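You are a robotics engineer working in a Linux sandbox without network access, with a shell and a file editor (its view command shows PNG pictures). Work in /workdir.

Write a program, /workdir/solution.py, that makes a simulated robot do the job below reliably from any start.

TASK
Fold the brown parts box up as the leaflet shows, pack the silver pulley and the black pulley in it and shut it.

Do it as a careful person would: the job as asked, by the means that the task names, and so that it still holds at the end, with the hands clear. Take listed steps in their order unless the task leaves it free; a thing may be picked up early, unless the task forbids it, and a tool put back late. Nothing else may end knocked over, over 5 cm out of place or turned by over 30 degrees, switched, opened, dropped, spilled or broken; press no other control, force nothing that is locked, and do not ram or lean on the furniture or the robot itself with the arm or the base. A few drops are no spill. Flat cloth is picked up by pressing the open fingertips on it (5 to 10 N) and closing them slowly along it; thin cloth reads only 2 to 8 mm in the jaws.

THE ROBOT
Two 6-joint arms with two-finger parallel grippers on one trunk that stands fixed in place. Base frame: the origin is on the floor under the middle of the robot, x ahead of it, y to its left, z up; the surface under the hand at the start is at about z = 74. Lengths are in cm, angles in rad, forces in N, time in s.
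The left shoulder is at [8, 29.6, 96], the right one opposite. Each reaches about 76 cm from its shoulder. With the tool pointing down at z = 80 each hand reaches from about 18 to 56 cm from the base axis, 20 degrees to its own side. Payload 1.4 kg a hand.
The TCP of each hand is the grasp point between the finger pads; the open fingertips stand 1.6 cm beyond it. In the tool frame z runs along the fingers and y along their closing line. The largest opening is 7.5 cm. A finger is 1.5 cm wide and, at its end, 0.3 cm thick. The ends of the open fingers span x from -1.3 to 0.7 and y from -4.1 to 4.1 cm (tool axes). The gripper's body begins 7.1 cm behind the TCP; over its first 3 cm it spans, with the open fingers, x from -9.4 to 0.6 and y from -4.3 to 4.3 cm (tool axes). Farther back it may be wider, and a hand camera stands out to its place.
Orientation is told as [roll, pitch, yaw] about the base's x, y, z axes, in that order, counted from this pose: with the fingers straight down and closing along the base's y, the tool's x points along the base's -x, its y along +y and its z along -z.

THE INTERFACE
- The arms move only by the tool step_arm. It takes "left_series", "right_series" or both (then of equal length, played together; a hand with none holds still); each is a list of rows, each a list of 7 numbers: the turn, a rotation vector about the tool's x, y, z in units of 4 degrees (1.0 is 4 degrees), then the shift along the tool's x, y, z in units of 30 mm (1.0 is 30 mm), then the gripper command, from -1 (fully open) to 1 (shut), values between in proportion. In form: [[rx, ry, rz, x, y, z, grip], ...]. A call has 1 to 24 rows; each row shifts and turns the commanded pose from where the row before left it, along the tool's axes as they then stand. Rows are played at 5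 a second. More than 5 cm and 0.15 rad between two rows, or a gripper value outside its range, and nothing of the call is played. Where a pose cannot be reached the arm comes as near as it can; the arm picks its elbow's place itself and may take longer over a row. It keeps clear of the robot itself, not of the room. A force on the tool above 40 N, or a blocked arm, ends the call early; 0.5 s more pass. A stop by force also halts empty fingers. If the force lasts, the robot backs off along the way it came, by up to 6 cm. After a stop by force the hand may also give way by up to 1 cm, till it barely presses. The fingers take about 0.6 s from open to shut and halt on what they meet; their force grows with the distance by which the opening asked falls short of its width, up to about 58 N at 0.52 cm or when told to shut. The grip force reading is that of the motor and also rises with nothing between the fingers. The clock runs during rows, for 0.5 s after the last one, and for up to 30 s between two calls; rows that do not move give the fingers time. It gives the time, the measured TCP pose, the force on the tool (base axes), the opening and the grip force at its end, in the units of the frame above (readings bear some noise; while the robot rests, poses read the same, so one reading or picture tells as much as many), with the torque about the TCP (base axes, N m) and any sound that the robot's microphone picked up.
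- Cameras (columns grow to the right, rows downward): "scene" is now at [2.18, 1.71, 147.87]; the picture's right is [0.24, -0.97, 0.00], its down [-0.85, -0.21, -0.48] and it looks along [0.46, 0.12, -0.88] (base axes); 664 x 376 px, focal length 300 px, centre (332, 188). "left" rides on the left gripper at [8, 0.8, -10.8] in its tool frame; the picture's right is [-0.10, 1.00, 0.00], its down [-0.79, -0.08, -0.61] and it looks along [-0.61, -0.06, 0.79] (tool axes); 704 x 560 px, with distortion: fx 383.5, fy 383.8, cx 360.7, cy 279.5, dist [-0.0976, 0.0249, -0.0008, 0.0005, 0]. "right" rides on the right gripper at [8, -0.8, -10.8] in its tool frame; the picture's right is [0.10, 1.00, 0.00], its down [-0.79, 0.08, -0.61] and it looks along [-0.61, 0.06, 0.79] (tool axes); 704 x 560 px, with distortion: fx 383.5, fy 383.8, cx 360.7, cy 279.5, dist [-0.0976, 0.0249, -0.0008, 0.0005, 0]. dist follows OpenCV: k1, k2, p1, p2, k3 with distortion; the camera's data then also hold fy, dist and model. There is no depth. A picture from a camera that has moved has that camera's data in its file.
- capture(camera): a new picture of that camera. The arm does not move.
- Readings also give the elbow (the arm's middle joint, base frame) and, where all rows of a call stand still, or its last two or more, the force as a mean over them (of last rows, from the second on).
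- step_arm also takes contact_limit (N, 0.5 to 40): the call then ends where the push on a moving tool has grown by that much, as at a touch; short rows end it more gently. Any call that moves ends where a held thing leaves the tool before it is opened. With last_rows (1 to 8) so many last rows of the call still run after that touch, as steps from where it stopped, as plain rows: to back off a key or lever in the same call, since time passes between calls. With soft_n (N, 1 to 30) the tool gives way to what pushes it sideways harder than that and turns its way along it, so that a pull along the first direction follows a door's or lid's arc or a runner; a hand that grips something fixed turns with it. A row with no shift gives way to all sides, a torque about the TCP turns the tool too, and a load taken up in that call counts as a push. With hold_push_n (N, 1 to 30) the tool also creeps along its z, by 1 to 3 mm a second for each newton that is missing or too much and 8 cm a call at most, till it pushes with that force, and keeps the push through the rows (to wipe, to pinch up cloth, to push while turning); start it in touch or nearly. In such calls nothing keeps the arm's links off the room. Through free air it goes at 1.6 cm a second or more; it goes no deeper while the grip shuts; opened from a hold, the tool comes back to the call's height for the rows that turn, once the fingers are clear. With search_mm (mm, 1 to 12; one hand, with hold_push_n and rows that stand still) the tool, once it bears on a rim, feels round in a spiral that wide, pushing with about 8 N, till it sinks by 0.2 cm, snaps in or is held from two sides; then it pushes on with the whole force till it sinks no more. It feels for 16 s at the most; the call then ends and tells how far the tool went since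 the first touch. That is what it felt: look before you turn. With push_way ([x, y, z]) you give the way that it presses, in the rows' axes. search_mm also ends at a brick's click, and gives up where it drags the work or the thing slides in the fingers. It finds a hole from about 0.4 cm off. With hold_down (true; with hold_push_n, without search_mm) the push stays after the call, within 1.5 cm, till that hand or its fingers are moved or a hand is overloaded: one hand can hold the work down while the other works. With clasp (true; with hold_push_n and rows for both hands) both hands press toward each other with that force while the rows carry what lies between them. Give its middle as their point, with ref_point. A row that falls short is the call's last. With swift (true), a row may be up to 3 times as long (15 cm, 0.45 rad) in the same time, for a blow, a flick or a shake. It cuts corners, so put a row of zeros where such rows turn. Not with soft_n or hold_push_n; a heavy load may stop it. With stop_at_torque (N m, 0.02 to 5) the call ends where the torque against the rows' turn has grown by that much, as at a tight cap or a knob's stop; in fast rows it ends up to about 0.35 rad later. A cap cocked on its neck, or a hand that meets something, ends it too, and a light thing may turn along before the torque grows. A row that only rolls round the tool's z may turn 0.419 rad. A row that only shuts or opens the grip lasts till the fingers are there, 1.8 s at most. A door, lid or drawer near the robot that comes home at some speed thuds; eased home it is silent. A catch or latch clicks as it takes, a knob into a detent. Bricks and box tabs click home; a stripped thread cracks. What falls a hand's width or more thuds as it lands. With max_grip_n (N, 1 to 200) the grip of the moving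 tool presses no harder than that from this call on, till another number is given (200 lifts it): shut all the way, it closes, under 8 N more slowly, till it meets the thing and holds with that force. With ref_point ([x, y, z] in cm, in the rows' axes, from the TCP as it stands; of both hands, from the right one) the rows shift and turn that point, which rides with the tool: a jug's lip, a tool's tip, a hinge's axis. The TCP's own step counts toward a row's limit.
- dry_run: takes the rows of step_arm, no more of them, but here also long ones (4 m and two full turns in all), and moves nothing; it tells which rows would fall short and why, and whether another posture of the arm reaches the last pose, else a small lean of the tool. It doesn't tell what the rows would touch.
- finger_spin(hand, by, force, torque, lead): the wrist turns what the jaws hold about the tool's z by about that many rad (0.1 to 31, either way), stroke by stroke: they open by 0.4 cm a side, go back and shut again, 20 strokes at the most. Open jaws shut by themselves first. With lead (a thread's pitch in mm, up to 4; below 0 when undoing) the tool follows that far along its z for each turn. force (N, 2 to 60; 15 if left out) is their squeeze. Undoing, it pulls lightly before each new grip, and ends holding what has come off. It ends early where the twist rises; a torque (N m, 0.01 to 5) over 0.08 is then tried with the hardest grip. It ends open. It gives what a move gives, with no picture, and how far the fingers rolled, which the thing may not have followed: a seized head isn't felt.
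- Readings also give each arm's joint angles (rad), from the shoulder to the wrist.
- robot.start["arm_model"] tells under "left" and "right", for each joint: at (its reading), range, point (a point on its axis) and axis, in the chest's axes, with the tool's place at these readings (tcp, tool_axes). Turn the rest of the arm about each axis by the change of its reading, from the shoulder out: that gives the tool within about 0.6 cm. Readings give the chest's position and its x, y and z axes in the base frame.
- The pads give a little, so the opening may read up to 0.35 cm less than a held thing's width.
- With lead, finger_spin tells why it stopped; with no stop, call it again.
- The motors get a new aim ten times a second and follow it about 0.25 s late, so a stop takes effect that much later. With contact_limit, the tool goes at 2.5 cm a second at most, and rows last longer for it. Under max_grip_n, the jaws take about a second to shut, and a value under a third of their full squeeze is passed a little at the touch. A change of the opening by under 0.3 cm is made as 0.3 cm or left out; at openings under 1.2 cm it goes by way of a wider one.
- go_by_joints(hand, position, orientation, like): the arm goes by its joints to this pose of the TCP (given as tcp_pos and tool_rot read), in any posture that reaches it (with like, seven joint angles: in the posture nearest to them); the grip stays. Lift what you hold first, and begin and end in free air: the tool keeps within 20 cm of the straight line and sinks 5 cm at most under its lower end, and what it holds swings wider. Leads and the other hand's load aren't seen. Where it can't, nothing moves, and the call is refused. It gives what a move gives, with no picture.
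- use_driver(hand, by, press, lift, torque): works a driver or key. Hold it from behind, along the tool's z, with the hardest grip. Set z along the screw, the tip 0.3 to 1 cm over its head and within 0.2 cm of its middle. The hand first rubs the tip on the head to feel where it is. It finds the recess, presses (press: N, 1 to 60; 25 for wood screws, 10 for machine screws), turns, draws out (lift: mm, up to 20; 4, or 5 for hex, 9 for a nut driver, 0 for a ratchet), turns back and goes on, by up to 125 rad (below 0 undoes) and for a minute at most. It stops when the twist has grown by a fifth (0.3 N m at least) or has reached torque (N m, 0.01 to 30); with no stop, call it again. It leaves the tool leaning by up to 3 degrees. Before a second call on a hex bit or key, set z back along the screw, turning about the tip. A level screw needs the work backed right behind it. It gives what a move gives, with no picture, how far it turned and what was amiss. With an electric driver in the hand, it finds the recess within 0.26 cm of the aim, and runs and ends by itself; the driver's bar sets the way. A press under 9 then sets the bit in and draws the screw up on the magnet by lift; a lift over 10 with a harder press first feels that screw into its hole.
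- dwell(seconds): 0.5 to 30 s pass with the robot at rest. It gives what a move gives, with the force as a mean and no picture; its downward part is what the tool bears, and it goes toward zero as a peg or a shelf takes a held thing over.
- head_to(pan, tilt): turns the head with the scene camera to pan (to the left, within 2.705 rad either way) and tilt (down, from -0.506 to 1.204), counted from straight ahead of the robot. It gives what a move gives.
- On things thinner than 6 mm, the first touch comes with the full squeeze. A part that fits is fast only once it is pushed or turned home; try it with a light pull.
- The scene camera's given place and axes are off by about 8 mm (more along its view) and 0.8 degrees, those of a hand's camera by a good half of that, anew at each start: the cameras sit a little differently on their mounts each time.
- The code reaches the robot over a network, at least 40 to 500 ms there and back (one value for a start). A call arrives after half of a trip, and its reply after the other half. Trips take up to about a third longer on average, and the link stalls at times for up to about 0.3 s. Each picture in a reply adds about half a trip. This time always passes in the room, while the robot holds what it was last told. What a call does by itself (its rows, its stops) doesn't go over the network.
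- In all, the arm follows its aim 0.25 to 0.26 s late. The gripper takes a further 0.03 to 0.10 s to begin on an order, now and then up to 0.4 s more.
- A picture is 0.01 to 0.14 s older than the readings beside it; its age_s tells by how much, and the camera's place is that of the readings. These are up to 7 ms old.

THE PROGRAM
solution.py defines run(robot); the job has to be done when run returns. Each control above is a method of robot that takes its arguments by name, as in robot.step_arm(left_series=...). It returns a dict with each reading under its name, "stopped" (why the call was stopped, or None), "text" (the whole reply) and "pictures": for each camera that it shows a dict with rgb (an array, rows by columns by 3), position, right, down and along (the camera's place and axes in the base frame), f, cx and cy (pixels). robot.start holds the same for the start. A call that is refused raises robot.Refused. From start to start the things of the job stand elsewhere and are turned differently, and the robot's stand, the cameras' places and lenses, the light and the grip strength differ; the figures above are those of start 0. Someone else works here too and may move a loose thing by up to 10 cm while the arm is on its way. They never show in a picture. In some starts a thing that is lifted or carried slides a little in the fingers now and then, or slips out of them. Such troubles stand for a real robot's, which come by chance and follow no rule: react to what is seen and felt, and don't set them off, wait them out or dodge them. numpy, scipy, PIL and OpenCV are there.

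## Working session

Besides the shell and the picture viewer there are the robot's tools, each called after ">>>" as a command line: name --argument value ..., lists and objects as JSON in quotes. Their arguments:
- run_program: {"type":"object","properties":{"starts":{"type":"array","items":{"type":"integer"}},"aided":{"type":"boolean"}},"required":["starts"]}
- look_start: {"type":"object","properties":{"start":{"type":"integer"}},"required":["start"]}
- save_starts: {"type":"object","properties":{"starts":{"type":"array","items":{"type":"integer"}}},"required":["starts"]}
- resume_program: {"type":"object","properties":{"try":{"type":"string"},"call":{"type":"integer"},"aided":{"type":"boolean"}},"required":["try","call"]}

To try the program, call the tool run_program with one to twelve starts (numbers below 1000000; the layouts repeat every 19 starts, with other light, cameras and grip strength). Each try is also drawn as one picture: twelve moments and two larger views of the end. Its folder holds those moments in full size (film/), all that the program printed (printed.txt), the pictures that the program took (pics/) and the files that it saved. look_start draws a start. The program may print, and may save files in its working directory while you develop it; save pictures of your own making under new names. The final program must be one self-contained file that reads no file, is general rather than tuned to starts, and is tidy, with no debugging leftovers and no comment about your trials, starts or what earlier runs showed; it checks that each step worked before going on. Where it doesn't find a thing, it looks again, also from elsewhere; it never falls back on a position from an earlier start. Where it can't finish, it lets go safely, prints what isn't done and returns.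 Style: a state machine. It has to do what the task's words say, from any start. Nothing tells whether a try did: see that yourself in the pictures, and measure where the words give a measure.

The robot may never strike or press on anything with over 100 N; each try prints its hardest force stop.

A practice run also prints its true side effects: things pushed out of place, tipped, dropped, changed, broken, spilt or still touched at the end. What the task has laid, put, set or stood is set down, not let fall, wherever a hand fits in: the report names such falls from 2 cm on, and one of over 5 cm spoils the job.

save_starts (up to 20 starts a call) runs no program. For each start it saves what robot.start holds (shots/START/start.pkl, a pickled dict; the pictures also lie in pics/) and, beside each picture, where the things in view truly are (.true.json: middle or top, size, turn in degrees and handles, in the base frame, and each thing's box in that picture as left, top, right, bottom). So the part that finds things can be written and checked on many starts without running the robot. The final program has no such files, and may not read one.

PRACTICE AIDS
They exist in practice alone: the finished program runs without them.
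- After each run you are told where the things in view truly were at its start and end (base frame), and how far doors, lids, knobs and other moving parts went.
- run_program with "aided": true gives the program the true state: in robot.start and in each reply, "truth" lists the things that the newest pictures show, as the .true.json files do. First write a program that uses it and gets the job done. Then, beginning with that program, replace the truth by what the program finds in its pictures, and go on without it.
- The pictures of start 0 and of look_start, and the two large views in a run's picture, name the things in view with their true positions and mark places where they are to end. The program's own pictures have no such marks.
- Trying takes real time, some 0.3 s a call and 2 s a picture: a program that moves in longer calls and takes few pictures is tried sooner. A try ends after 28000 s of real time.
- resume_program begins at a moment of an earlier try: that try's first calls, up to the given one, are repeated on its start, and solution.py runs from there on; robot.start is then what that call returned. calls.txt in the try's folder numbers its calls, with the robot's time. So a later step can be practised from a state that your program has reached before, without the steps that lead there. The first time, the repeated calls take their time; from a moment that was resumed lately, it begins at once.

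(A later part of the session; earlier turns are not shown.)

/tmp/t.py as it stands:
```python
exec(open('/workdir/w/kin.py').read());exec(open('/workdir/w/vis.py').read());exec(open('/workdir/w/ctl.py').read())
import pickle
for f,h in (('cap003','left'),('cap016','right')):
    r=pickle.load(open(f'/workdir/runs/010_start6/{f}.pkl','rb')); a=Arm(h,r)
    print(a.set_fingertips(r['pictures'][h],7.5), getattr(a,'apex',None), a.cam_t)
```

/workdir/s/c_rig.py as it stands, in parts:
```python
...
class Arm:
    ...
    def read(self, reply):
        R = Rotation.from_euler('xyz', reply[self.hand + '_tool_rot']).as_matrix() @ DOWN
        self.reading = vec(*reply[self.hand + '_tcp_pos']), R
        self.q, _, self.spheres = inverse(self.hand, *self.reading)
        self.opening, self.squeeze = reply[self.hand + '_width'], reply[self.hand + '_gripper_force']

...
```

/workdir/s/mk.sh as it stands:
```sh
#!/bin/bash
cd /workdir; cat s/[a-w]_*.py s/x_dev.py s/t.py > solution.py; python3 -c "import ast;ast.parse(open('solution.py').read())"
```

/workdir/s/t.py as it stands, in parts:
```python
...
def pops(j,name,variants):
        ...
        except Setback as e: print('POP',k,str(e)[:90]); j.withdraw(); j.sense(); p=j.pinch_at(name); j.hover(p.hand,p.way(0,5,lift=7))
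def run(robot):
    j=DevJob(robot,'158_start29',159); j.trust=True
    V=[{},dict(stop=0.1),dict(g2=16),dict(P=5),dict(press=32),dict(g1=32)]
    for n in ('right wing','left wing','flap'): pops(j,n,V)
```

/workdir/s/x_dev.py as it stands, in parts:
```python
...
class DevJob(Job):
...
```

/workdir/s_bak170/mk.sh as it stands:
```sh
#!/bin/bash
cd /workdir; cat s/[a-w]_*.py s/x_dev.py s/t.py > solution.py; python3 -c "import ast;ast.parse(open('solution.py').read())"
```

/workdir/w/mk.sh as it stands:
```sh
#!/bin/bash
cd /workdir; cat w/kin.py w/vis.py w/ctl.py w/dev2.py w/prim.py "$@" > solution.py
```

```bash
cd /workdir; python3 - <<'E'
s=open('s/t.py').read()
i=s.index('def run(robot)')
s=s[:i]+'''def run(robot):
    j=DevJob(robot,'158_start29',159); j.trust=True
    V=[dict(stop=0.03,P=6),dict(stop=0.03,P=9),dict(stop=0.03,P=6,g1=28),dict(stop=-0.08,P=6)]
    for n in ('right wing','left wing','flap','inner wall','right side'): pops(j,n,V)
'''
open('s/t.py','w').write(s)
E
sh s/mk.sh; cat s/x_dev.py | head -110
```

```text
import pickle, glob, copy
np.set_printoptions(precision=2,suppress=True,linewidth=200)
SHORT={'left side':'LS','right side':'RS','left front ear':'LFE','right front ear':'RFE','left back ear':'LBE','right back ear':'RBE','front wall':'FW','wall top':'WT','inner wall':'IW','back wall':'BW','lid':'LID','left wing':'LW','right wing':'RW','flap':'FL'}
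QUIET=[]
_print=print
def print(*a,**k):
    if OFFLINE: _print(*a,**k)
    else:
        with open('log.txt','a') as f: _print(*a,file=f,**k)
OFFLINE='OFFLINE' in globals()
STD=('clock','left_','right_','chest','head pan','left joints','right joints','stops so far')
def notes(r): return ' | '.join(l for l in r['text'].split('\n') if not l.startswith(STD))
def true_state(r):
    A={}; box=None; P={}
    for t in r.get('truth') or []:
        n=t['name']; m=n[16:].replace('lid ','') if n[16:]!='lid' else 'lid'
        if n=='brown parts box': box=(*t['centre'],t['yaw'],t['tilt'])
        elif m in SHORT: A[m]=t['now']
        elif 'pulley' in n: P[n.split()[0]]=t['centre']
    return box,A,P
def true_frame(r):
    T={t['name']:t for t in r['truth']}; a=[];b=[]
    for n,k,v in (('','centre',(0,0)),(' left side','pivot',(-9.15,0)),(' right side','pivot',(9.15,0)),(' front wall','pivot',(0,-8.16)),(' back wall','pivot',(0,8.16))):
        n='brown parts box'+n
        if n in T: a.append(complex(*v)); b.append(complex(*T[n][k][:2]))
    if len(a)<2: return None
    a=np.array(a);b=np.array(b); z=np.sum((b-b.mean())*np.conj(a-a.mean())); z/=abs(z); c=b.mean()-z*a.mean()
    return Frame.on_table(c.real,c.imag,math.degrees(np.angle(z)))
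def true_text(r):
    box,A,P=true_state(r)
    return ' '.join(f'{SHORT[k]}={A[k]:.0f}' for k in SHORT if k in A and abs(A[k])>1.5 and SHORT[k] not in QUIET)+' B'+str(box).replace(' ','')
class DevJob(Job):
    verbose=False; snap=False
    def __init__(s,robot,run=None,k=0):
        super().__init__(robot); s.k=k; s.r=robot.start; s.states={}; call=s.rig.call
        def logged(name,**kw):
            try: r=call(name,**kw)
            finally: s.k+=1
            s.r={**s.r,**r}
            if name!='capture' and notes(r) and name!='go_by_joints': print('   NOTE',s.k,notes(r)[:250])
            if s.verbose and name=="step_arm": s.show(*[h for h in SIGN if h+"_series" in kw and s.box.into(s.arms[h].goal[0])[2]<5.9 and not (s.arms[h].width==OPEN and s.verbose==2)])
            if s.snap and name=="step_arm":
                for h in SIGN:
                    if h+"_series" in kw and s.box.into(s.arms[h].goal[0])[2]<2.5:
                        k=s.k; cv2.imwrite(f'snap_{k:04d}.png',logged('capture',camera=h)['pictures'][h]['rgb'][...,::-1])
            return r
        s.rig.call=logged
        if run: s.restore(run,k)
    def show(s,*hands):
        for h in hands:
            a=s.arms[h]; tip,R=a.actual()
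            print(' ',s.k,h[0],'to',s.box.into(a.goal[0]),'err',(tip-a.goal[0])@s.box.R,(np.degrees(rotvec(R@a.goal[1].T))@s.box.R).round(1),'w%.1f/%.1f g%.1f'%(a.opening,a.width,a.squeeze),'F',(np.array(s.r[h+'_ft_force'])@s.box.R).round(0),true_text(s.r).replace(',74.2','').replace(',74.1',''))
    def mark(s,label=''):
        s.states[s.k]=copy.deepcopy(plain(({h:dict(a.__dict__) for h,a in s.arms.items()},{k:v for k,v in s.__dict__.items() if k not in('rig','arms','r','states','k','verbose','raw','tA','tB')},s.rig.bench)))
        pickle.dump(s.states,open('states2.pkl','wb')); print('MARK',s.k,label,'t=%.0f'%s.r['clock'],true_text(s.r))
    def restore(s,run,k):
        A,D,s.rig.bench=unplain(pickle.load(open(glob.glob(f'/workdir/runs/{run}*/states2.pkl')[0],'rb')))[k]; s.__dict__.update(D)
        if s.home is not None and not isinstance(s.home,Frame): s.home=Frame.on_table(*s.home)
        for h in A: s.arms[h].__dict__.update({'trim':NONE,**A[h]})
    def note(s,*a): print(s.k,*[round(float(v),2) if isinstance(v,float) else v for v in a],true_text(s.r) if a[0]=='held' else '')
    trust=False
    def view(s,camera):
        v=super().view(camera); s.raw.append(dict(cam=camera,pic=dict(s.r['pictures'][camera]),eye=v.camera)); s.tA.update(true_state(s.r)[1]); s.tB=true_frame(s.r) or s.tB
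        return v
    raw=[]; tA={}; tB=None
    def sense(s,hand=None,changed=()):
        s.raw=[]; s.tA={}; before=(s.box,dict(s.angles))
        try: views=super().sense(hand,changed)
        finally: pickle.dump(plain(dict(raw=s.raw,before=before,changed=changed,box=s.tB,angles=s.tA)),open(f'sense_{s.k:03d}.pkl','wb'))
        bad={k:(s.angles[k],v) for k,v in s.tA.items() if abs(s.angles[k]-v)>3.5 and k not in('wall top','inner wall')}
        if 'wall top' in s.tA and 'inner wall' in s.tA and abs(s.angle('inner wall')-s.tA['wall top']-s.tA['inner wall'])>4: bad.update({k:(s.angles[k],s.tA[k]) for k in('wall top','inner wall')})
        sh=Shape(s.angles); ag=[v.agreement(sh)[0] for v in views]
        bad={k:v for k,v in bad.items() if abs(v[0]-v[1])>(5 if k in [c[0] for c in changed] else 12)}
        if bad or changed or s.verbose or ag[0].mean()<0.25: print('  see',s.k,hand,(s.tB.into(s.box.p) if s.tB else None),' '.join('%d/%.2f'%(len(a),a.mean()) for a in ag if len(a)),*[f'{SHORT[n]}={s.angles[n]:.0f}' for n,_,_ in changed],*[f'BAD {SHORT[k]} {a:.0f} true {b:.0f}' for k,(a,b) in bad.items()])
        if s.trust:
            if 'wall top' in s.tA and 'inner wall' in s.tA and abs(s.angles['wall top']-s.tA['wall top'])>7: s.angles.update({k:s.tA[k] for k in('wall top','inner wall')}); bad.pop('wall top',0); bad.pop('inner wall',0)
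            for k,(a,b) in bad.items():
                if abs(a-b)>7: s.angles[k]=b
        return views
    def drag(s,goal):
        super().drag(goal); s.mark('dragged')
    def truth(s):
        s.rig.call('capture',camera='scene'); s.box=true_frame(s.r) or s.box; s.angles.update(true_state(s.r)[1])
    def calibrate(s,hand,height):
        super().calibrate(hand,height); s.note('  true box',s.tB and s.tB.into(s.box.p),s.tB and s.box.yaw-s.tB.yaw)
    def set_scene(s):
        s.scene=None; s.truth(); v=s.view('scene'); v.play=vec(.015,.015,.06,1.5,1.5,1); fit_box([v],s.angles,dict.fromkeys(s.angles,0.01),(24,12,6,3,2))
        s.scene=Frame(s.box.R@v.box.R.T@v.camera.R,s.box.out(v.box.into(v.camera.p)))
def plain(o):
    if isinstance(o,Bench): return ('@nt','mkbench',[plain(o.__dict__)])
    if isinstance(o,tuple) and hasattr(o,'_fields'): return ('@nt',type(o).__name__,[plain(v) for v in o])
    if isinstance(o,dict): return {k:plain(v) for k,v in o.items()}
    if isinstance(o,(list,tuple)): return type(o)(plain(v) for v in o)
    return o
def unplain(o):
    if isinstance(o,tuple) and len(o)==3 and isinstance(o[0],str) and o[0]=='@nt': return globals()[o[1]](*[unplain(v) for v in o[2]])
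    if isinstance(o,dict): return {k:unplain(v) for k,v in o.items()}
    if isinstance(o,(list,tuple)): return type(o)(unplain(v) for v in o)
    return o
def mkbench(d):
    b=Bench.__new__(Bench); b.__dict__.update(d); return b
```

>>> resume_program --try "158_start29" --call 159 --aided true

```text
start 29: the program ran to its end; ended at 685 s after 106 calls; force stops 0; side effects: none; picture: runs/173_start29/film.png
truly, at the start (base frame, cm): brown parts box middle [34.3, 7.8, 74.1], turned -15.0 degrees; silver pulley middle [45.6, -18.8, 75.3], turned -70.0 degrees; brown parts box inside top [34.4, 8.0, 74.3], turned -15.0 degrees; black pulley middle [54.8, -14.5, 75.3], turned 177.0 degrees; brown parts box left side middle [23.6, 10.7, 74.1], turned to 0.0 degrees (shut 90.0, open 0.0); brown parts box inner wall middle [30.5, -6.3, 74.1], turned to 0.0 degrees (shut 90.0, open 0.0); brown parts box left front ear middle [21.0, 0.8, 74.1], turned to 0.0 degrees (shut 90.0, open 0.0); brown parts box wall top middle [31.1, -4.2, 74.1], turned to 0.0 degrees (shut 90.0, open 0.0); brown parts box right front ear middle [42.4, -4.9, 74.1], turned to 0.0 degrees (shut 90.0, open 0.0); brown parts box left back ear middle [26.2, 20.4, 74.1], turned to 0.0 degrees (shut 90.0, open 0.0); brown parts box front wall middle [31.7, -2.0, 74.1], turned to -0.0 degrees (shut 90.0, open 0.0); brown parts box back wall middle [36.9, 17.6, 74.1], turned to -0.0 degrees (shut 90.0, open 0.0); brown parts box right side middle [45.1, 4.9, 74.1], turned to 0.0 degrees (shut 90.0, open 0.0); brown parts box left lid wing middle [29.7, 29.8, 74.1], turned to 0.0 degrees (shut 90.0, open 0.0); brown parts box lid middle [39.4, 26.9, 74.1], turned to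 0.0 degrees (shut 90.0, open 0.0); brown parts box right back ear middle [47.6, 14.7, 74.1], turned to 0.0 degrees (shut 90.0, open 0.0)
truly, at the end (base frame, cm): brown parts box middle [36.0, 6.9, 74.2], turned -7.0 degrees; silver pulley middle [29.4, -28.1, 75.3], turned -69.0 degrees; brown parts box inside top [36.0, 7.0, 74.3], turned -7.0 degrees; black pulley middle [41.1, -28.0, 75.3], turned 177.0 degrees; brown parts box right side middle [47.0, 5.5, 74.4], turned to 6.4 degrees (shut 90.0, open 0.0); brown parts box right back ear middle [48.2, 15.5, 74.4], turned to 0.1 degrees (shut 90.0, open 0.0); brown parts box back wall middle [37.2, 16.9, 74.2], turned to 0.0 degrees (shut 90.0, open 0.0); brown parts box right front ear middle [45.8, -4.6, 74.4], turned to 0.1 degrees (shut 90.0, open 0.0); brown parts box right lid wing middle [48.4, 25.5, 74.4], turned to 8.4 degrees (shut 90.0, open 0.0); brown parts box front wall middle [34.8, -3.2, 74.2], turned to 0.1 degrees (shut 90.0, open 0.0); brown parts box lid middle [38.3, 26.4, 74.2], turned to -0.0 degrees (shut 90.0, open 0.0); brown parts box wall top middle [34.5, -5.5, 74.2], turned to -0.7 degrees (shut 90.0, open 0.0); brown parts box inner wall middle [34.2, -7.7, 74.5], turned to 11.2 degrees (shut 90.0, open 0.0); leaflet middle [73.6, 11.9, 87.3], turned -102.0 degrees; brown parts box left side middle [24.9, 8.2, 74.2], turned to 0.0 degrees (shut 90.0, open 0.0); brown parts box left back ear middle [26.2, 18.1, 74.2], turned to 0.0 degrees (shut 90.0, open 0.0)
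truly, parts that move: brown parts box left side turns from 90 (shut) to 0 (open) degrees: 0 at the start, 0 to 0 on the way, 0 at the end; brown parts box inner wall turns from 90 (shut) to 0 (open) degrees: 0 at the start, 0 to 32.2 on the way, 11.2 at the end; brown parts box left front ear turns from 90 (shut) to 0 (open) degrees: 0 at the start, 0 to 0.1 on the way, 0.1 at the end; brown parts box wall top turns from 90 (shut) to 0 (open) degrees: 0 at the start, -0.7 to 2.5 on the way, -0.7 at the end; brown parts box right front ear turns from 90 (shut) to 0 (open) degrees: 0 at the start, 0 to 0.1 on the way, 0.1 at the end; brown parts box left back ear turns from 90 (shut) to 0 (open) degrees: 0 at the start, 0 to 0 on the way, 0 at the end; brown parts box front wall turns from 90 (shut) to 0 (open) degrees: -0 at the start, -0.4 to 0.2 on the way, 0.1 at the end; brown parts box back wall turns from 90 (shut) to 0 (open) degrees: -0 at the start, -0.1 to -0 on the way, 0 at the end
```

```bash
cd /workdir; d=$(ls -d runs/* | tail -1); echo $d; grep -h "POP" $d/log.txt $d/printed.txt | cut -c1-330
```

```text
runs/173_start29
POP RW {'stop': 0.03, 'P': 6}  0(0.22 g21 i0.44 P2) | 5(0.25 g20 i0.83 P9) 9(0.25 g19 i0.79 P6) 13(0.25 g18 i0.83 P6) 16(0.35 g20 i0.72 P6) 2(0.73 g0 i0.62 P2) rest 1.5
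POP RW {'stop': 0.03, 'P': 9}  2(0.22 g21 i0.64 P1) | 6(0.25 g19 i1.21 P7) 10(0.25 g19 i1.19 P8) 15(0.25 g18 i1.11 P8) 18(0.39 g23 i0.97 P5) 22(0.39 g23 i0.94 P4) 28(0.39 g24 i0.87 P3) rest 8.4
POP LW {'stop': 0.03, 'P': 6}  0(0.25 g23 i-0.17 P2) | 5(0.28 g22 i0.19 P11) 9(0.28 g21 i0.16 P8) 13(0.28 g21 i0.14 P8) 16(0.35 g17 i0.04 P7) 19(0.35 g23 i0.05 P4) 26(0.39 g22 i-0.00 P3) rest 7.1
POP FL {'stop': 0.03, 'P': 6}  0(0.24 g21 i0.18 P1) | 3(0.24 g21 i0.60 P9) 8(0.24 g19 i0.50 P6) 12(0.27 g18 i0.49 P5) 16(0.37 g18 i0.38 P5) 19(0.37 g24 i0.36 P5) 25(0.37 g23 i0.37 P4) rest 6.7
POP IW {'stop': 0.03, 'P': 6}  0(0.14 g19 i0.49 P1) | 2(0.14 g24 i1.02 P7) 7(0.14 g23 i0.95 P6) 11(0.17 g22 i0.91 P7) 15(0.17 g21 i0.93 P5) 19(0.37 g23 i0.73 P3) 24(0.37 g24 i0.69 P4) rest 4.6
POP IW {'stop': 0.03, 'P': 9}  9(0.27 g22 i0.52 P3) | 11(0.31 g22 i1.07 P12) 16(0.31 g21 i1.04 P11) 20(0.31 g20 i1.00 P7) 24(0.34 g19 i0.93 P7) 28(0.34 g18 i0.88 P6) 35(0.41 g21 i0.75 P5) rest 10.5
POP RS {'stop': 0.03, 'P': 6}  0(0.15 g19 i0.66 P2) | 3(0.15 g20 i1.26 P8) 8(0.15 g18 i1.17 P5) 11(0.18 g22 i1.19 P5) 15(0.18 g22 i1.18 P5) 19(0.35 g23 i1.06 P5) 24(0.35 g23 i1.04 P4) rest 6.4
```

```bash
cd /workdir; cat s/f_base.py s/k_states.py
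```

```text
class Job:
    def __init__(self, robot):
        self.rig = Rig(robot)
        self.arms = self.rig.arms
        self.box, self.angles = None, dict(FLAT)
        self.scene, self.home, self.load, self.seats = None, None, None, []

    def angle(self, name):
        return self.angles[name] + (self.angles['wall top'] if name == 'inner wall' else 0)

    def obstacles(self):
        """Points along the raised edges of the box and round the pulleys in it."""
        return np.concatenate([Shape(self.angles).rims()] + [seat + ring(PULLEY_RADIUS, z) for seat in self.seats for z in (1, PULLEY_HEIGHT)])

    # ---- looking

    def view(self, camera):
        picture = self.rig.call('capture', camera=camera)['pictures'][camera]
        if camera in SIGN:
            return View(picture, self.arms[camera].camera(), self.box)
        axes = Rotation.from_matrix(np.array([picture['right'], picture['down'], picture['along']]).T).as_matrix()
        return View(picture, self.scene or Frame(axes, vec(*picture['position'])), self.box)

    def sense(self, hand=None, changed=()):
        """Update the box from the scene camera and a hand's camera; changed: (crease, least angle, greatest angle)."""
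        self.box = self.box.flat()
        views = [self.view(camera) for camera in ([hand] if hand else []) + ['scene']]
        unsure = [name for name, _, _ in changed]
        found = self.locate(views[-1], [self.box, search_box(views[-1], self.angles, 13, 36)], unsure).flat()
        if hand:
            self.locate(views[0], [self.box] + [found] * (apart(found, self.box) > 0.6), unsure)
        angles = self.angles
        for name, low, high in changed:
            angles = scan_angle(views, angles, name, low, high)
        doubt = {name: 4 if abs(angle) > 2 or name in unsure else 0.5 for name, angle in angles.items()}
        self.angles = fit_box(views, angles, doubt, (6, 3, 2))
        self.box = views[0].box if hand and apart(views[0].box, found) < 1.8 else views[-1].box.flat()
        return views

    def locate(self, view, guesses, unsure):
        """Fit the box in a view from each of some guesses, and keep the best fit; the first guess is preferred."""
        fits = []
        for i, view.box in enumerate(guesses):
            fit_box([view], self.angles, FIXED, (24, 12, 6, 3), unsure)
            fits.append((view.fit(self.angles, unsure) - 0.03 * i, view.box))
        view.box = max(fits, key=lambda fit: fit[0])[1]
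        return view.box

    # ---- planning

    def rate(self, options, avoid=()):
        """options: (hand, ways, penalty); avoid: points to keep clear of. Returns the room that each leaves and the spheres of its arm."""
        tips, axes, widths = (np.array([[way[k] for way in ways] for _, ways, _ in options], float) for k in range(3))
        room, spheres = np.zeros(len(options)), np.zeros((*widths.shape, len(RADII), 3))
        for hand in SIGN:
            mine = np.array([option[0] == hand for option in options])
            if mine.any():
                margins, spheres[mine] = self.rig.room(hand, self.box.out(tips[mine]), self.box.R @ axes[mine])
                room[mine] = margins.min(1)
        for i in np.nonzero((room > 0) & (len(avoid) > 0))[0]:
            room[i] = min(room[i], 0.08 + gap_to_hand(avoid, tips[i], axes[i], widths[i])[tips[i, :, 2] > 0].min() / 5)
        return room, spheres

    @staticmethod
    def worth(room, penalty): return np.where(room > LEAST_ROOM, np.minimum(room, 0.22) - 2 * np.maximum(0, COMFORT - room) - penalty, -np.inf)

    def best(self, options, avoid=()):
        worth = self.worth(self.rate(options, avoid)[0], [option[2] for option in options])
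        return worth.max(), int(np.argmax(worth))

    def best_pair(self, first, second, avoid=(), second_avoid=()):
        """The best two options, one for each hand, that keep clear of each other."""
        (room, spheres), (room2, spheres2) = self.rate(first, avoid), self.rate(second, second_avoid)
        hands2, penalty2 = np.array([option[0] for option in second]), np.array([option[2] for option in second])
        best = (-np.inf, None)
        for i in np.argsort(-self.worth(room, [option[2] for option in first]))[:150]:
            least, penalty = np.minimum(room[i], room2), first[i][2] + penalty2
            rivals = np.nonzero((hands2 != first[i][0]) & (self.worth(least, penalty) > best[0] + 0.003))[0]
            if len(rivals):
                worth = self.worth(np.minimum(least[rivals], rooms_between(spheres[i], spheres2[rivals])), penalty[rivals])
                best = max(best, (worth.max(), (i, rivals[np.argmax(worth)])), key=lambda b: b[0])
        return best

    def choose(self, plan, what, good=0.1):
        """The choice that a plan makes. Where it would be cramped, the box is first slid to a place that suits it."""
        (worth, choice), here = plan(), self.box
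        if worth < good:
            best, place = worth + 0.04, None
            for self.box in self.places(here):
                merit = plan()[0] - 0.003 * apart(self.box, here)
                if merit > best:
                    best, place = merit, self.box
                if best > good + 0.03:
                    break
            self.box = here
            self.note('relocate', what, float(worth), place and (place.p[:2], place.yaw), float(best))
            if place:
                self.slide_to(place)
                worth, choice = plan()
        if worth == -np.inf:
            raise Setback(f'the hands do not reach {what}')
        self.note('worth', what, float(worth))
        return choice

    def places(self, here):
        """Places within reach of both hands where the box fits, the nearest to home first."""
        places = [self.home]
        for y, yaw in product((2, 8, 14), (-16, -8, 0, 8, 16) if self.lid_is_flat() else (here.yaw,)):
            places += [place for x in np.arange(44, 31, -0.5) for place in [Frame.on_table(x, y, yaw)] if self.fits(place)][::6]
        return sorted(filter(self.fits, places), key=lambda place: apart(place, self.home))

    def lid_is_flat(self): return self.angles['back wall'] + self.angles['lid'] < 10

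    def fits(self, box):
        """Whether the box would lie on the mat there, clear of the other things."""
        points = box.out(Shape(self.angles).points()[::6] * [1, 1, 0])
        return self.rig.bench.on_mat(points).min() > -0.5 and self.rig.bench.gap(points).min() > 1.2

    def pick(self, options, what, avoid=(), good=0.1): return self.choose(lambda: self.best(options, avoid), what, good)

    @staticmethod
    def holds(spots):
        """Options for holding the box down with open fingers on one of the spots."""
        return [(hand, [Way(vec(*spot, CARD + tip_drop(R, OPEN)) + off, R, OPEN) for off in (-8 * R[:, 2], NONE, -3 * Z, -4 * R[:, 2])], 0.001 * abs(pitch))
                for yaw in range(0, 360, 30) for pitch in (-28, -14, 0, 12, 24) for R in [tool(yaw, pitch)] for spot in spots for hand in SIGN]

    def pick_with_holder(self, options, spots, what, avoid=(), good=0.05):
        """The best option together with a pose in which the other hand holds the box down."""
        holds, rims = self.holds(spots), Shape(self.angles).rims()
        i, j = self.choose(lambda: self.best_pair(options, holds, avoid, rims), what, good)
        return i, (holds[j][0], holds[j][1][1])

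    # ---- basic moves

    def move(self, hand, ways, **options): self.rig.move({hand: ways}, self.box, **options)

    def steer(self, hand, ways, axes=(1, 1, 1), tries=1, most=1.6, **options):
        """Move, and trim the next moves by what the fingertips have missed along these axes of the box."""
        arm = self.arms[hand]
        for _ in range(tries):
            self.move(hand, ways, **options)
            miss = (arm.goal[0] - arm.actual()[0]) @ self.box.R * axes
            trim = arm.trim + self.box.R @ miss * 0.8
            arm.trim, ways = trim / max(1, np.linalg.norm(trim) / most), [ways[-1]._replace(rows=2)]
            if np.linalg.norm(miss) < 0.15:
                break

    def approach(self, hand, way, height=10):
        self.box = self.box.flat()
        self.rig.travel(hand, way.tip, way.R, way.width, self.box, height)

    def touch_off(self, hand, way, level=0.0):
        """Feel for the surface under a way, and correct the height of the box by it."""
        tip = vec(*way.tip[:2], level + tip_drop(way.R, way.width))
        self.steer(hand, [way._replace(tip=tip + Z * 1.2, rows=5)], max_grip_n=200)
        self.move(hand, [way._replace(tip=tip, push=-Z * 6, rows=rows) for rows in (5, 2)])
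        self.box = Frame(self.box.R, self.box.p + Z * np.clip(self.box.into(self.arms[hand].actual()[0])[2] - tip[2], -1, 1))
        self.note('touch', self.box.into(self.arms[hand].actual()[0])[2] - tip[2], self.box.p[2] - TABLE)
        self.move(hand, [way._replace(tip=tip + Z * 0.5, rows=3)])

    def hold_down(self, hand, way, press):
        tip, R = way.tip, way.R
        self.approach(hand, Way(tip - R[:, 2] * 8, R, way.width))
        self.steer(hand, [Way(tip - R[:, 2] * 5, R)])
        self.move(hand, [Way(tip - R[:, 2], R), Way(tip, R, rows=3), Way(tip, R, push=-Z * press, rows=3)], max_grip_n=200)

    def let_go(self, hand):
        tip, R = self.arms[hand].goal
        self.rig.move({hand: [Way(tip, R, rows=3), Way(tip - R[:, 2], R, rows=2), Way(tip - R[:, 2] * 8, R)]})

    def slide_to(self, goal):
        for _ in range(5):
            if not self.lid_is_flat():
                goal = Frame(self.box.R, goal.p)
            before = apart(self.box, goal)
            if before < 1.2:
                break
            self.drag(goal)
            if abs(apart(self.box, goal) - before) < 0.3:
                break

    def drag(self, goal):
        """Slide the box over the mat with fingertips pressed on it: with one hand, or with both to turn it."""
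        press, rims, self.box = 11, self.obstacles(), self.box.flat()
        lid = ((0, 20), (4, 17), (-4, 17)) if self.lid_is_flat() else ()
        for share, both in ((1, True), (0.6, True), (1, False), (0.35, True), (0.7, False), (0.45, False), (0.25, False)):
            spin, shift = share * (goal.yaw - self.box.yaw), share * self.box.into(goal.p) * [1, 1, 0]
            if both and (abs(spin) < 3 or not lid):
                continue
            spin = spin if both else np.clip(spin, *np.linalg.norm(shift) * vec(-2, 2))

            def options(spots):
                return [(hand, [Way(t * shift + about(Z, t * spin) @ vec(*spot, CARD + tip_drop(R, OPEN) + dz), about(Z, t * spin) @ R, OPEN)
                                for t, dz in ((0, 0), (0, 7), (0.5, -1), (1.1, -1), (1, 7))], 0.001 * abs(pitch))
                        for yaw in range(0, 360, 30) for pitch in (-25, -12, 0, 15) for R in [tool(yaw, pitch)] for spot in spots for hand in SIGN]

            def clear(options): return [option for option, room in zip(options, self.rate([(h, keys[:2], 0) for h, keys, _ in options], rims)[0]) if room > 0.1]
            lists = [clear(options(spots)) for spots in ([((0, 0), (0, -3), (3, -2), (-3, -2)), lid] if both else [((0, 0), (0, 3), (0, -4.5), (3, 0), (-3, 0)) + lid])]
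            worth, choice = -np.inf, None
            if all(lists):
                worth, choice = self.best_pair(*lists) if both else self.best(*lists)
            if worth > 0.06:
                break
        if worth == -np.inf:
            raise Setback('the hands do not reach the box')
        plans = {options[i][0]: options[i][1] for options, i in zip(lists, np.atleast_1d(choice))}
        self.note('drag', share, both, float(worth), {h: k[0].tip for h, k in plans.items()})
        self.rig.rest()
        for hand, keys in plans.items():
            self.hold_down(hand, keys[0], press)
        ends = {hand: keys[-1].tip - Z * 7 for hand, keys in plans.items()}
        pulls = {hand: (ends[hand] - keys[0].tip) / max(2, np.linalg.norm(ends[hand] - keys[0].tip)) * 0.45 * press - Z * press for hand, keys in plans.items()}
        steps = np.linspace(0, 1, 3 + int(max(np.linalg.norm(ends[hand] - keys[0].tip) for hand, keys in plans.items()) + abs(spin) / 4))
        self.rig.move({hand: [Way(t * shift + about(Z, t * spin) @ keys[0].tip, about(Z, t * spin) @ keys[0].R, push=pulls[hand], rows=1 if t else 4) for t in steps]
                       for hand, keys in plans.items()}, self.box)
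        self.rig.move({hand: [Way(ends[hand], keys[-1].R, push=-Z * press / 2, rows=3)] for hand, keys in plans.items()}, self.box)
        for hand in plans:
            self.let_go(hand)
            self.rig.park(hand)
        self.box = Frame(self.box.R @ about(Z, 0.85 * spin), self.box.out(0.9 * shift))
        self.sense()

    # ---- the states

    def learn_hands(self):
        self.calibrate_scene()
        for hand in SIGN:
            self.calibrate(hand, 9)

    def centre(self):
        self.home = self.best_place(8)
        self.note('home', self.home.p, self.home.yaw, self.rig.bench.leaflet.p, self.rig.bench.leaflet.yaw)
        self.slide_to(self.home)
        self.calibrate_scene()
        for hand in SIGN:
            self.calibrate(hand, 4)

    def raise_sides(self):
        for name in ('right side', 'left side'):
            self.crease(name, 85, 155)

    def fold_ears(self):
        for name in EARS:
            self.repeat(lambda: self.fold_ear(name), lambda: self.angles[name] > 76, f'the {name} does not stay in')
            self.mark(name)

    def bend_hem(self):
        self.crease('inner wall', 38, 118)
        self.repeat(self.crease_top, lambda: self.angle('inner wall') > 70, 'the wall top does not stay bent')

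    def close_front(self):
        self.crease('front wall', 27, 62)
        self.repeat(self.lock, lambda: self.angles['front wall'] > 82, 'the front wall does not lock')

    def fold_lid_panels(self):
        self.crease('flap', 48, 105)
        for name in ('left wing', 'right wing'):
            self.crease(name, 84, 165)
            self.bend(name, 165)

    def stand_back_wall(self):
        if self.lid_is_flat():
            self.home = self.best_place(3)
            self.slide_to(self.home)
        self.repeat(self.raise_back, lambda: self.swing() > 18, 'the back wall does not stay up')

    def shut(self):
        self.repeat(self.close_lid, lambda: self.swing() > 168, 'the lid does not stay shut')

    def repeat(self, step, done, trouble):
        for _ in range(3):
            if not done():
                step()
        if not done():
            raise Setback(trouble)

    def withdraw(self):
        """Set down what is held, and draw both hands back from whatever they touch."""
        with suppress(Setback):
            if self.load:
                self.check_load()
                tip, R = self.arms[self.load].actual()
                self.set_down(Way(self.box.into(vec(*tip[:2], TABLE + grip_offset(R)[2])), self.box.R.T @ R))
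        self.load = None
        for hand in sorted(SIGN, key=lambda hand: self.arms[hand].width == OPEN):
            if self.arms[hand].actual()[0][2] < TABLE + 22:
                with suppress(Setback):
                    self.rig.retreat(hand)
        self.rig.rest()

    def run(self, state='survey'):
        setbacks = 0
        while state and setbacks <= PATIENCE:
            step, touches, after = STATES[state]
            try:
                if setbacks:
                    self.withdraw()
                    if self.rig.bench:
                        self.sense(None, touches)
                step(self)
                state, setbacks = after, 0
                self.mark(f'> {state}')
            except Setback as setback:
                print(f'{state}: {setback}')
                setbacks += 1
                self.mark('setback')
        with suppress(Setback):
            self.withdraw()
        print('not done: ' + ', '.join(list(STATES)[list(STATES).index(state):]) if state else 'the pulleys are packed and the box is shut')


SIDES = [(name, 0, 100) for name in ('left side', 'right side')]
HEM = [('inner wall', 0, 100), ('wall top', 0, 100)]
LID = [('back wall', 0, 95), ('lid', -10, 95)]
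# name: what is done, the creases that it may change (with their range), the next state
STATES = {
    'survey': (Job.survey, [], 'learn the hands'),
    'learn the hands': (Job.learn_hands, [], 'clear the pulleys away'),
    'clear the pulleys away': (Job.clear_away, [], 'centre the blank'),
    'centre the blank': (Job.centre, [], 'raise the sides'),
    'raise the sides': (Job.raise_sides, SIDES, 'fold the ears'),
    'fold the ears': (Job.fold_ears, SIDES + [(name, -50, 115) for name in EARS], 'bend the hem'),
    'bend the hem': (Job.bend_hem, HEM, 'close the front'),
    'close the front': (Job.close_front, [('front wall', 0, 100)] + HEM, 'fold the flap and wings'),
    'fold the flap and wings': (Job.fold_lid_panels, [(name, 0, 115) for name in ('flap', 'left wing', 'right wing')], 'raise the back wall'),
    'raise the back wall': (Job.stand_back_wall, LID, 'pack the pulleys'),
    'pack the pulleys': (Job.pack, [], 'shut the lid'),
    'shut the lid': (Job.shut, LID, None),
}
```

```bash
cd /workdir; grep -h "^MARK" runs/158_start33/log.txt | awk '$2>640' | cut -c1-150; grep -h "^MARK" runs/158_start35/log.txt | awk '$2>900' | cut -c1-150
```

```text
MARK 650 left front ear t=1661 LS=89 LFE=88 RFE=92 LBE=86 RBE=93 B(44.3,7.0,74.2,3.0,0)
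MARK 650 > bend the hem t=1661 LS=89 LFE=88 RFE=92 LBE=86 RBE=93 B(44.3,7.0,74.2,3.0,0)
MARK 659 setback t=1691 LS=89 RS=92 LFE=88 RFE=92 RBE=92 B(44.2,6.6,74.2,3.0,0)
MARK 673 setback t=1727 LS=89 RS=92 LFE=88 RFE=92 RBE=92 IW=3 B(44.2,6.1,74.2,3.0,0)
MARK 687 setback t=1762 LS=88 RS=92 LFE=88 RFE=91 RBE=92 IW=12 B(44.2,6.0,74.2,3.0,0)
MARK 705 inner wall t=1804 LS=88 RS=92 LFE=88 RFE=91 RBE=92 IW=25 B(44.1,6.2,74.2,3.0,0)
MARK 723 inner wall t=1848 LS=88 RS=92 LFE=87 RFE=91 RBE=92 IW=34 B(44.1,6.4,74.2,3.0,0)
MARK 740 inner wall t=1891 LS=88 RS=92 LFE=87 RFE=91 RBE=92 IW=41 B(44.1,6.4,74.2,3.0,0)
MARK 760 > close the front t=1935 LS=88 RS=92 LFE=87 RFE=91 RBE=92 WT=42 IW=41 B(44.0,7.0,74.2,4.0,0)
MARK 771 front wall t=1957 LS=86 RS=90 LFE=88 RFE=92 RBE=92 FW=9 WT=50 IW=41 B(44.0,7.2,74.2,4.0,0)
MARK 790 front wall t=2002 LS=86 RS=90 LFE=88 RFE=92 RBE=92 FW=23 WT=50 IW=41 B(44.0,7.2,74.2,4.0,0)
MARK 807 upright t=2032 LS=87 RS=90 LFE=89 RFE=92 RBE=92 FW=87 WT=50 IW=41 BW=4 B(43.9,7.3,74.7,4.0,4)
MARK 821 clamped t=2058 LS=89 RS=90 LFE=90 RFE=90 RBE=92 FW=90 WT=70 IW=110 B(43.9,7.8,74.3,4.0,1)
MARK 827 > fold the flap and wings t=2067 LS=89 RS=90 LFE=90 RFE=90 LBE=85 RBE=92 FW=89 WT=78 IW=100 B(43.8,8.0,74.2,4.0,0)
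MARK 839 flap t=2098 LS=89 RS=90 LBE=85 RBE=92 FW=89 WT=78 IW=100 FL=4 B(43.9,7.5,74.1,4.0,0)
MARK 851 flap t=2128 LS=89 RS=90 LBE=85 RBE=92 FW=89 WT=78 IW=100 FL=19 B(43.9,7.3,74.2,5.0,0)
MARK 870 flap t=2173 LS=89 RS=90 LBE=85 RBE=92 FW=89 WT=78 IW=100 FL=29 B(44.0,7.1,74.2,5.0,0)
MARK 888 flap t=2217 LS=89 RS=90 LBE=85 RBE=92 FW=89 WT=78 IW=100 FL=43 B(44.0,7.1,74.2,5.0,0)
MARK 906 flap t=2260 LS=89 RS=90 LBE=85 RBE=92 FW=89 WT=78 IW=100 FL=56 B(44.0,7.1,74.2,5.0,0)
MARK 917 left wing t=2288 LS=89 RS=90 LBE=85 RBE=92 FW=89 WT=78 IW=100 LW=3 FL=56 B(44.0,7.1,74.2,4.0,0)
MARK 929 left wing t=2318 LS=89 RS=90 LBE=85 RBE=92 FW=89 WT=78 IW=100 LW=20 FL=56 B(44.0,7.1,74.2,4.0,0)
MARK 947 left wing t=2362 LS=89 RS=90 LBE=85 RBE=92 FW=89 WT=78 IW=100 LW=30 FL=56 B(44.1,7.1,74.2,4.0,0)
MARK 963 left wing t=2404 LS=89 RS=90 LBE=85 RBE=92 FW=89 WT=78 IW=100 LW=42 FL=56 B(44.1,7.1,74.2,4.0,0)
MARK 976 left wing t=2442 LS=89 RS=90 LBE=85 RBE=92 FW=89 WT=78 IW=100 LW=92 FL=56 B(44.0,7.1,74.2,4.0,0)
MARK 1001 right wing t=2510 LS=89 RS=90 LBE=85 RBE=92 WT=78 IW=100 LW=99 FL=56 B(44.1,7.1,74.2,4.0,0)
MARK 1012 right wing t=2534 LS=89 RS=90 LBE=85 RBE=92 WT=78 IW=100 LW=99 RW=3 FL=56 B(44.2,7.1,74.2,4.0,0)
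MARK 1023 right wing t=2559 LS=89 RS=90 LBE=85 RBE=92 WT=78 IW=100 LW=99 RW=3 FL=56 B(44.0,7.0,74.2,6.0,0)
MARK 1035 right wing t=2588 LS=89 RS=90 LBE=85 RBE=92 WT=78 IW=100 LW=99 RW=20 FL=56 B(44.0,7.0,74.2,6.0,0)
MARK 1054 right wing t=2633 LS=89 RS=90 LBE=85 RBE=92 WT=78 IW=100 LW=99 RW=34 FL=56 B(43.9,6.8,74.2,7.0,0)
MARK 1070 right wing t=2674 LS=88 RS=90 LBE=85 RBE=92 WT=78 IW=100 LW=99 RW=63 FL=56 B(43.8,6.8,74.2,7.0,0)
MARK 1083 right wing t=2712 LS=88 RS=90 LBE=85 RBE=92 WT=78 IW=100 LW=99 RW=97 FL=56 B(43.9,6.8,74.2,7.0,0)
MARK 1096 > raise the back wall t=2749 LS=88 RS=90 LBE=85 RBE=92 FW=89 WT=78 IW=100 LW=99 RW=98 FL=56 B(43.9,6.9,74.2,7.0,0)
MARK 1110 dragged t=2787 LBE=85 RBE=92 LW=99 RW=98 FL=56 B(41.4,3.3,74.2,2.0,0)
MARK 1132 > pack the pulleys t=2850 LBE=86 RBE=92 BW=30 LW=99 RW=98 FL=56 B(41.6,3.1,74.1,1.0,0)
MARK 1165 setback t=2905 LS=88 RS=90 RFE=90 LBE=86 RBE=92 FW=89 WT=78 IW=100 LW=99 RW=98 FL=56 B(41.6,3.1,74.1,1.0,0)
MARK 1181 setback t=2933 LS=88 RS=90 RFE=90 LBE=86 RBE=92 FW=89 WT=78 IW=100 LW=99 RW=98 FL=56 B(41.6,3.1,74.1,1.0,0)
MARK 1197 setback t=2962 LS=88 RS=90 RFE=90 LBE=86 RBE=92 FW=89 WT=78 IW=100 LW=99 RW=98 FL=56 B(41.6,3.1,74.1,1.0,0)
MARK 1213 setback t=2992 LS=88 RS=90 RFE=90 LBE=86 RBE=92 FW=89 WT=78 IW=100 LW=99 RW=98 FL=56 B(41.6,3.1,74.1,1.0,0)
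MARK 901 dragged t=2541 LFE=-19 LBE=92 RBE=90 B(38.0,3.0,74.2,13.0,0)
MARK 914 dragged t=2577 LFE=-19 LBE=92 RBE=90 B(37.4,2.6,74.2,16.0,0)
MARK 940 left front ear t=2643 LS=90 RS=90 LFE=91 RFE=89 LBE=92 RBE=90 B(37.5,2.6,74.2,16.0,0)
MARK 940 > bend the hem t=2643 LS=90 RS=90 LFE=91 RFE=89 LBE=92 RBE=90 B(37.5,2.6,74.2,16.0,0)
MARK 953 inner wall t=2685 LS=90 RS=90 LFE=90 RFE=89 LBE=92 RBE=90 IW=16 B(37.5,2.6,74.2,16.0,0)
MARK 971 inner wall t=2736 LS=90 RS=90 LFE=90 RFE=89 LBE=92 RBE=90 IW=24 B(37.3,3.2,74.2,16.0,0)
MARK 989 inner wall t=2787 LS=90 RS=90 LFE=90 RFE=89 LBE=92 RBE=90 IW=37 B(37.3,3.4,74.2,15.0,0)
MARK 1007 inner wall t=2837 LS=90 RS=90 LFE=90 RFE=89 LBE=92 RBE=90 IW=58 B(37.2,3.3,74.2,15.0,0)
MARK 1027 > close the front t=2892 LS=90 RS=89 LFE=90 RFE=89 LBE=92 RBE=90 WT=36 IW=58 B(37.2,3.4,74.2,15.0,0)
MARK 1035 setback t=2916 LS=90 RS=89 LFE=90 RFE=89 LBE=92 RBE=90 WT=40 IW=58 B(36.9,4.1,74.2,15.0,0)
MARK 1052 front wall t=2962 LS=90 RS=90 LFE=90 RFE=90 LBE=92 RBE=90 WT=47 IW=46 B(35.7,9.4,74.2,15.0,0)
MARK 1064 front wall t=2991 LS=90 RS=90 LFE=90 RFE=90 LBE=92 RBE=90 FW=6 WT=42 IW=52 B(36.5,7.4,74.2,14.0,0)
MARK 1075 front wall t=3018 LS=90 RS=90 LFE=90 RFE=90 LBE=92 RBE=89 FW=5 WT=45 IW=50 B(36.7,7.4,74.2,15.0,0)
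MARK 1096 front wall t=3074 LS=90 RS=90 LFE=90 RFE=90 LBE=92 RBE=89 FW=5 WT=44 IW=54 B(37.0,7.7,74.1,15.0,0)
MARK 1107 front wall t=3101 LS=90 RS=90 LFE=90 RFE=90 LBE=92 RBE=89 FW=5 WT=49 IW=58 B(36.3,7.8,74.2,14.0,0)
MARK 1128 front wall t=3158 LS=90 RS=90 LFE=90 RFE=90 LBE=92 RBE=89 FW=5 WT=44 IW=54 B(36.4,8.1,74.2,13.0,0)
MARK 1149 front wall t=3215 LS=90 RS=90 LFE=90 RFE=90 LBE=92 RBE=89 FW=5 WT=45 IW=54 B(36.8,8.4,74.2,12.0,0)
MARK 1170 front wall t=3273 LS=90 RS=90 LFE=90 RFE=90 LBE=92 RBE=89 FW=5 WT=45 IW=55 B(37.3,8.3,74.2,12.0,0)
MARK 1191 front wall t=3328 LS=90 RS=90 LFE=90 RFE=90 LBE=92 RBE=89 FW=5 WT=45 IW=54 B(37.9,8.2,74.2,12.0,0)
MARK 1212 front wall t=3384 LS=90 RS=90 LFE=90 RFE=90 LBE=92 RBE=89 FW=5 WT=45 IW=54 B(38.6,8.1,74.2,12.0,0)
MARK 1212 setback t=3384 LS=90 RS=90 LFE=90 RFE=90 LBE=92 RBE=89 FW=5 WT=45 IW=54 B(38.6,8.1,74.2,12.0,0)
MARK 1236 front wall t=3456 LS=90 RS=90 LFE=90 RFE=90 LBE=92 RBE=89 FW=5 WT=45 IW=54 B(39.0,8.3,74.2,11.0,0)
MARK 1257 front wall t=3512 LS=90 RS=90 LFE=90 RFE=90 LBE=92 RBE=89 FW=5 WT=45 IW=55 B(39.3,8.5,74.2,11.0,0)
MARK 1268 front wall t=3539 LS=90 RS=90 LFE=90 RFE=90 LBE=92 RBE=89 FW=5 WT=44 IW=50 B(39.4,8.6,74.2,10.0,0)
MARK 1279 front wall t=3566 LS=90 RS=90 LFE=90 RFE=90 LBE=92 RBE=89 FW=5 WT=45 IW=50 B(39.8,8.8,74.2,11.0,0)
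MARK 1290 front wall t=3593 LS=90 RS=90 LFE=90 RFE=90 LBE=92 RBE=89 FW=5 WT=44 IW=52 B(40.0,9.2,74.2,11.0,0)
MARK 1301 front wall t=3620 LS=90 RS=90 LFE=90 RFE=90 LBE=92 RBE=89 FW=5 WT=44 IW=52 B(40.0,9.4,74.2,11.0,0)
MARK 1312 front wall t=3647 LS=89 RS=90 LFE=90 RFE=90 LBE=92 RBE=89 FW=5 WT=44 IW=52 B(40.0,9.6,74.2,11.0,0)
MARK 1323 front wall t=3673 LS=89 RS=90 LFE=90 RFE=90 LBE=92 RBE=89 FW=5 WT=45 IW=49 B(40.0,9.5,74.2,11.0,0)
MARK 1334 front wall t=3700 LS=89 RS=90 LFE=90 RFE=90 LBE=91 RBE=89 FW=5 WT=44 IW=50 B(40.0,9.6,74.2,11.0,0)
MARK 1345 front wall t=3726 LS=89 RS=90 LFE=90 RFE=90 LBE=91 RBE=89 FW=5 WT=44 IW=50 B(40.1,9.9,74.2,11.0,0)
MARK 1345 setback t=3726 LS=89 RS=90 LFE=90 RFE=90 LBE=91 RBE=89 FW=5 WT=44 IW=50 B(40.1,9.9,74.2,11.0,0)
MARK 1359 front wall t=3767 LS=89 RS=90 LFE=90 RFE=90 LBE=91 RBE=89 FW=5 WT=43 IW=51 B(40.1,9.4,74.2,11.0,0)
MARK 1370 front wall t=3794 LS=89 RS=88 LFE=90 RFE=90 LBE=91 RBE=89 FW=5 WT=45 IW=51 B(40.2,9.0,74.2,11.0,0)
MARK 1391 front wall t=3849 LS=89 RS=90 LFE=90 RFE=90 LBE=91 RBE=89 FW=5 WT=43 IW=53 B(40.3,9.2,74.2,10.0,0)
MARK 1412 front wall t=3905 LS=89 RS=90 LFE=89 RFE=90 LBE=91 RBE=89 FW=5 WT=44 IW=53 B(40.6,9.2,74.2,9.0,0)
MARK 1433 front wall t=3961 LS=89 RS=90 LFE=89 RFE=90 LBE=91 RBE=89 FW=5 WT=44 IW=54 B(40.8,9.3,74.2,8.0,0)
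MARK 1454 front wall t=4017 LS=89 RS=90 LFE=89 RFE=90 LBE=91 RBE=89 FW=5 WT=44 IW=54 B(41.0,9.2,74.2,7.0,0)
MARK 1475 front wall t=4073 LS=89 RS=90 LFE=89 RFE=90 LBE=91 RBE=89 FW=5 WT=44 IW=54 B(41.2,9.1,74.2,5.0,0)
MARK 1496 front wall t=4130 LS=89 RS=90 LFE=89 RFE=90 LBE=91 RBE=89 FW=5 WT=43 IW=53 B(41.3,9.1,74.2,5.0,0)
MARK 1517 front wall t=4188 LS=89 RS=90 LFE=89 RFE=90 LBE=91 RBE=89 FW=5 WT=44 IW=54 B(41.4,9.3,74.2,5.0,0)
MARK 1538 front wall t=4245 LS=89 RS=90 LFE=89 RFE=90 LBE=91 RBE=89 FW=5 WT=44 IW=53 B(41.5,9.3,74.2,4.0,0)
MARK 1538 setback t=4245 LS=89 RS=90 LFE=89 RFE=90 LBE=91 RBE=89 FW=5 WT=44 IW=53 B(41.5,9.3,74.2,4.0,0)
```

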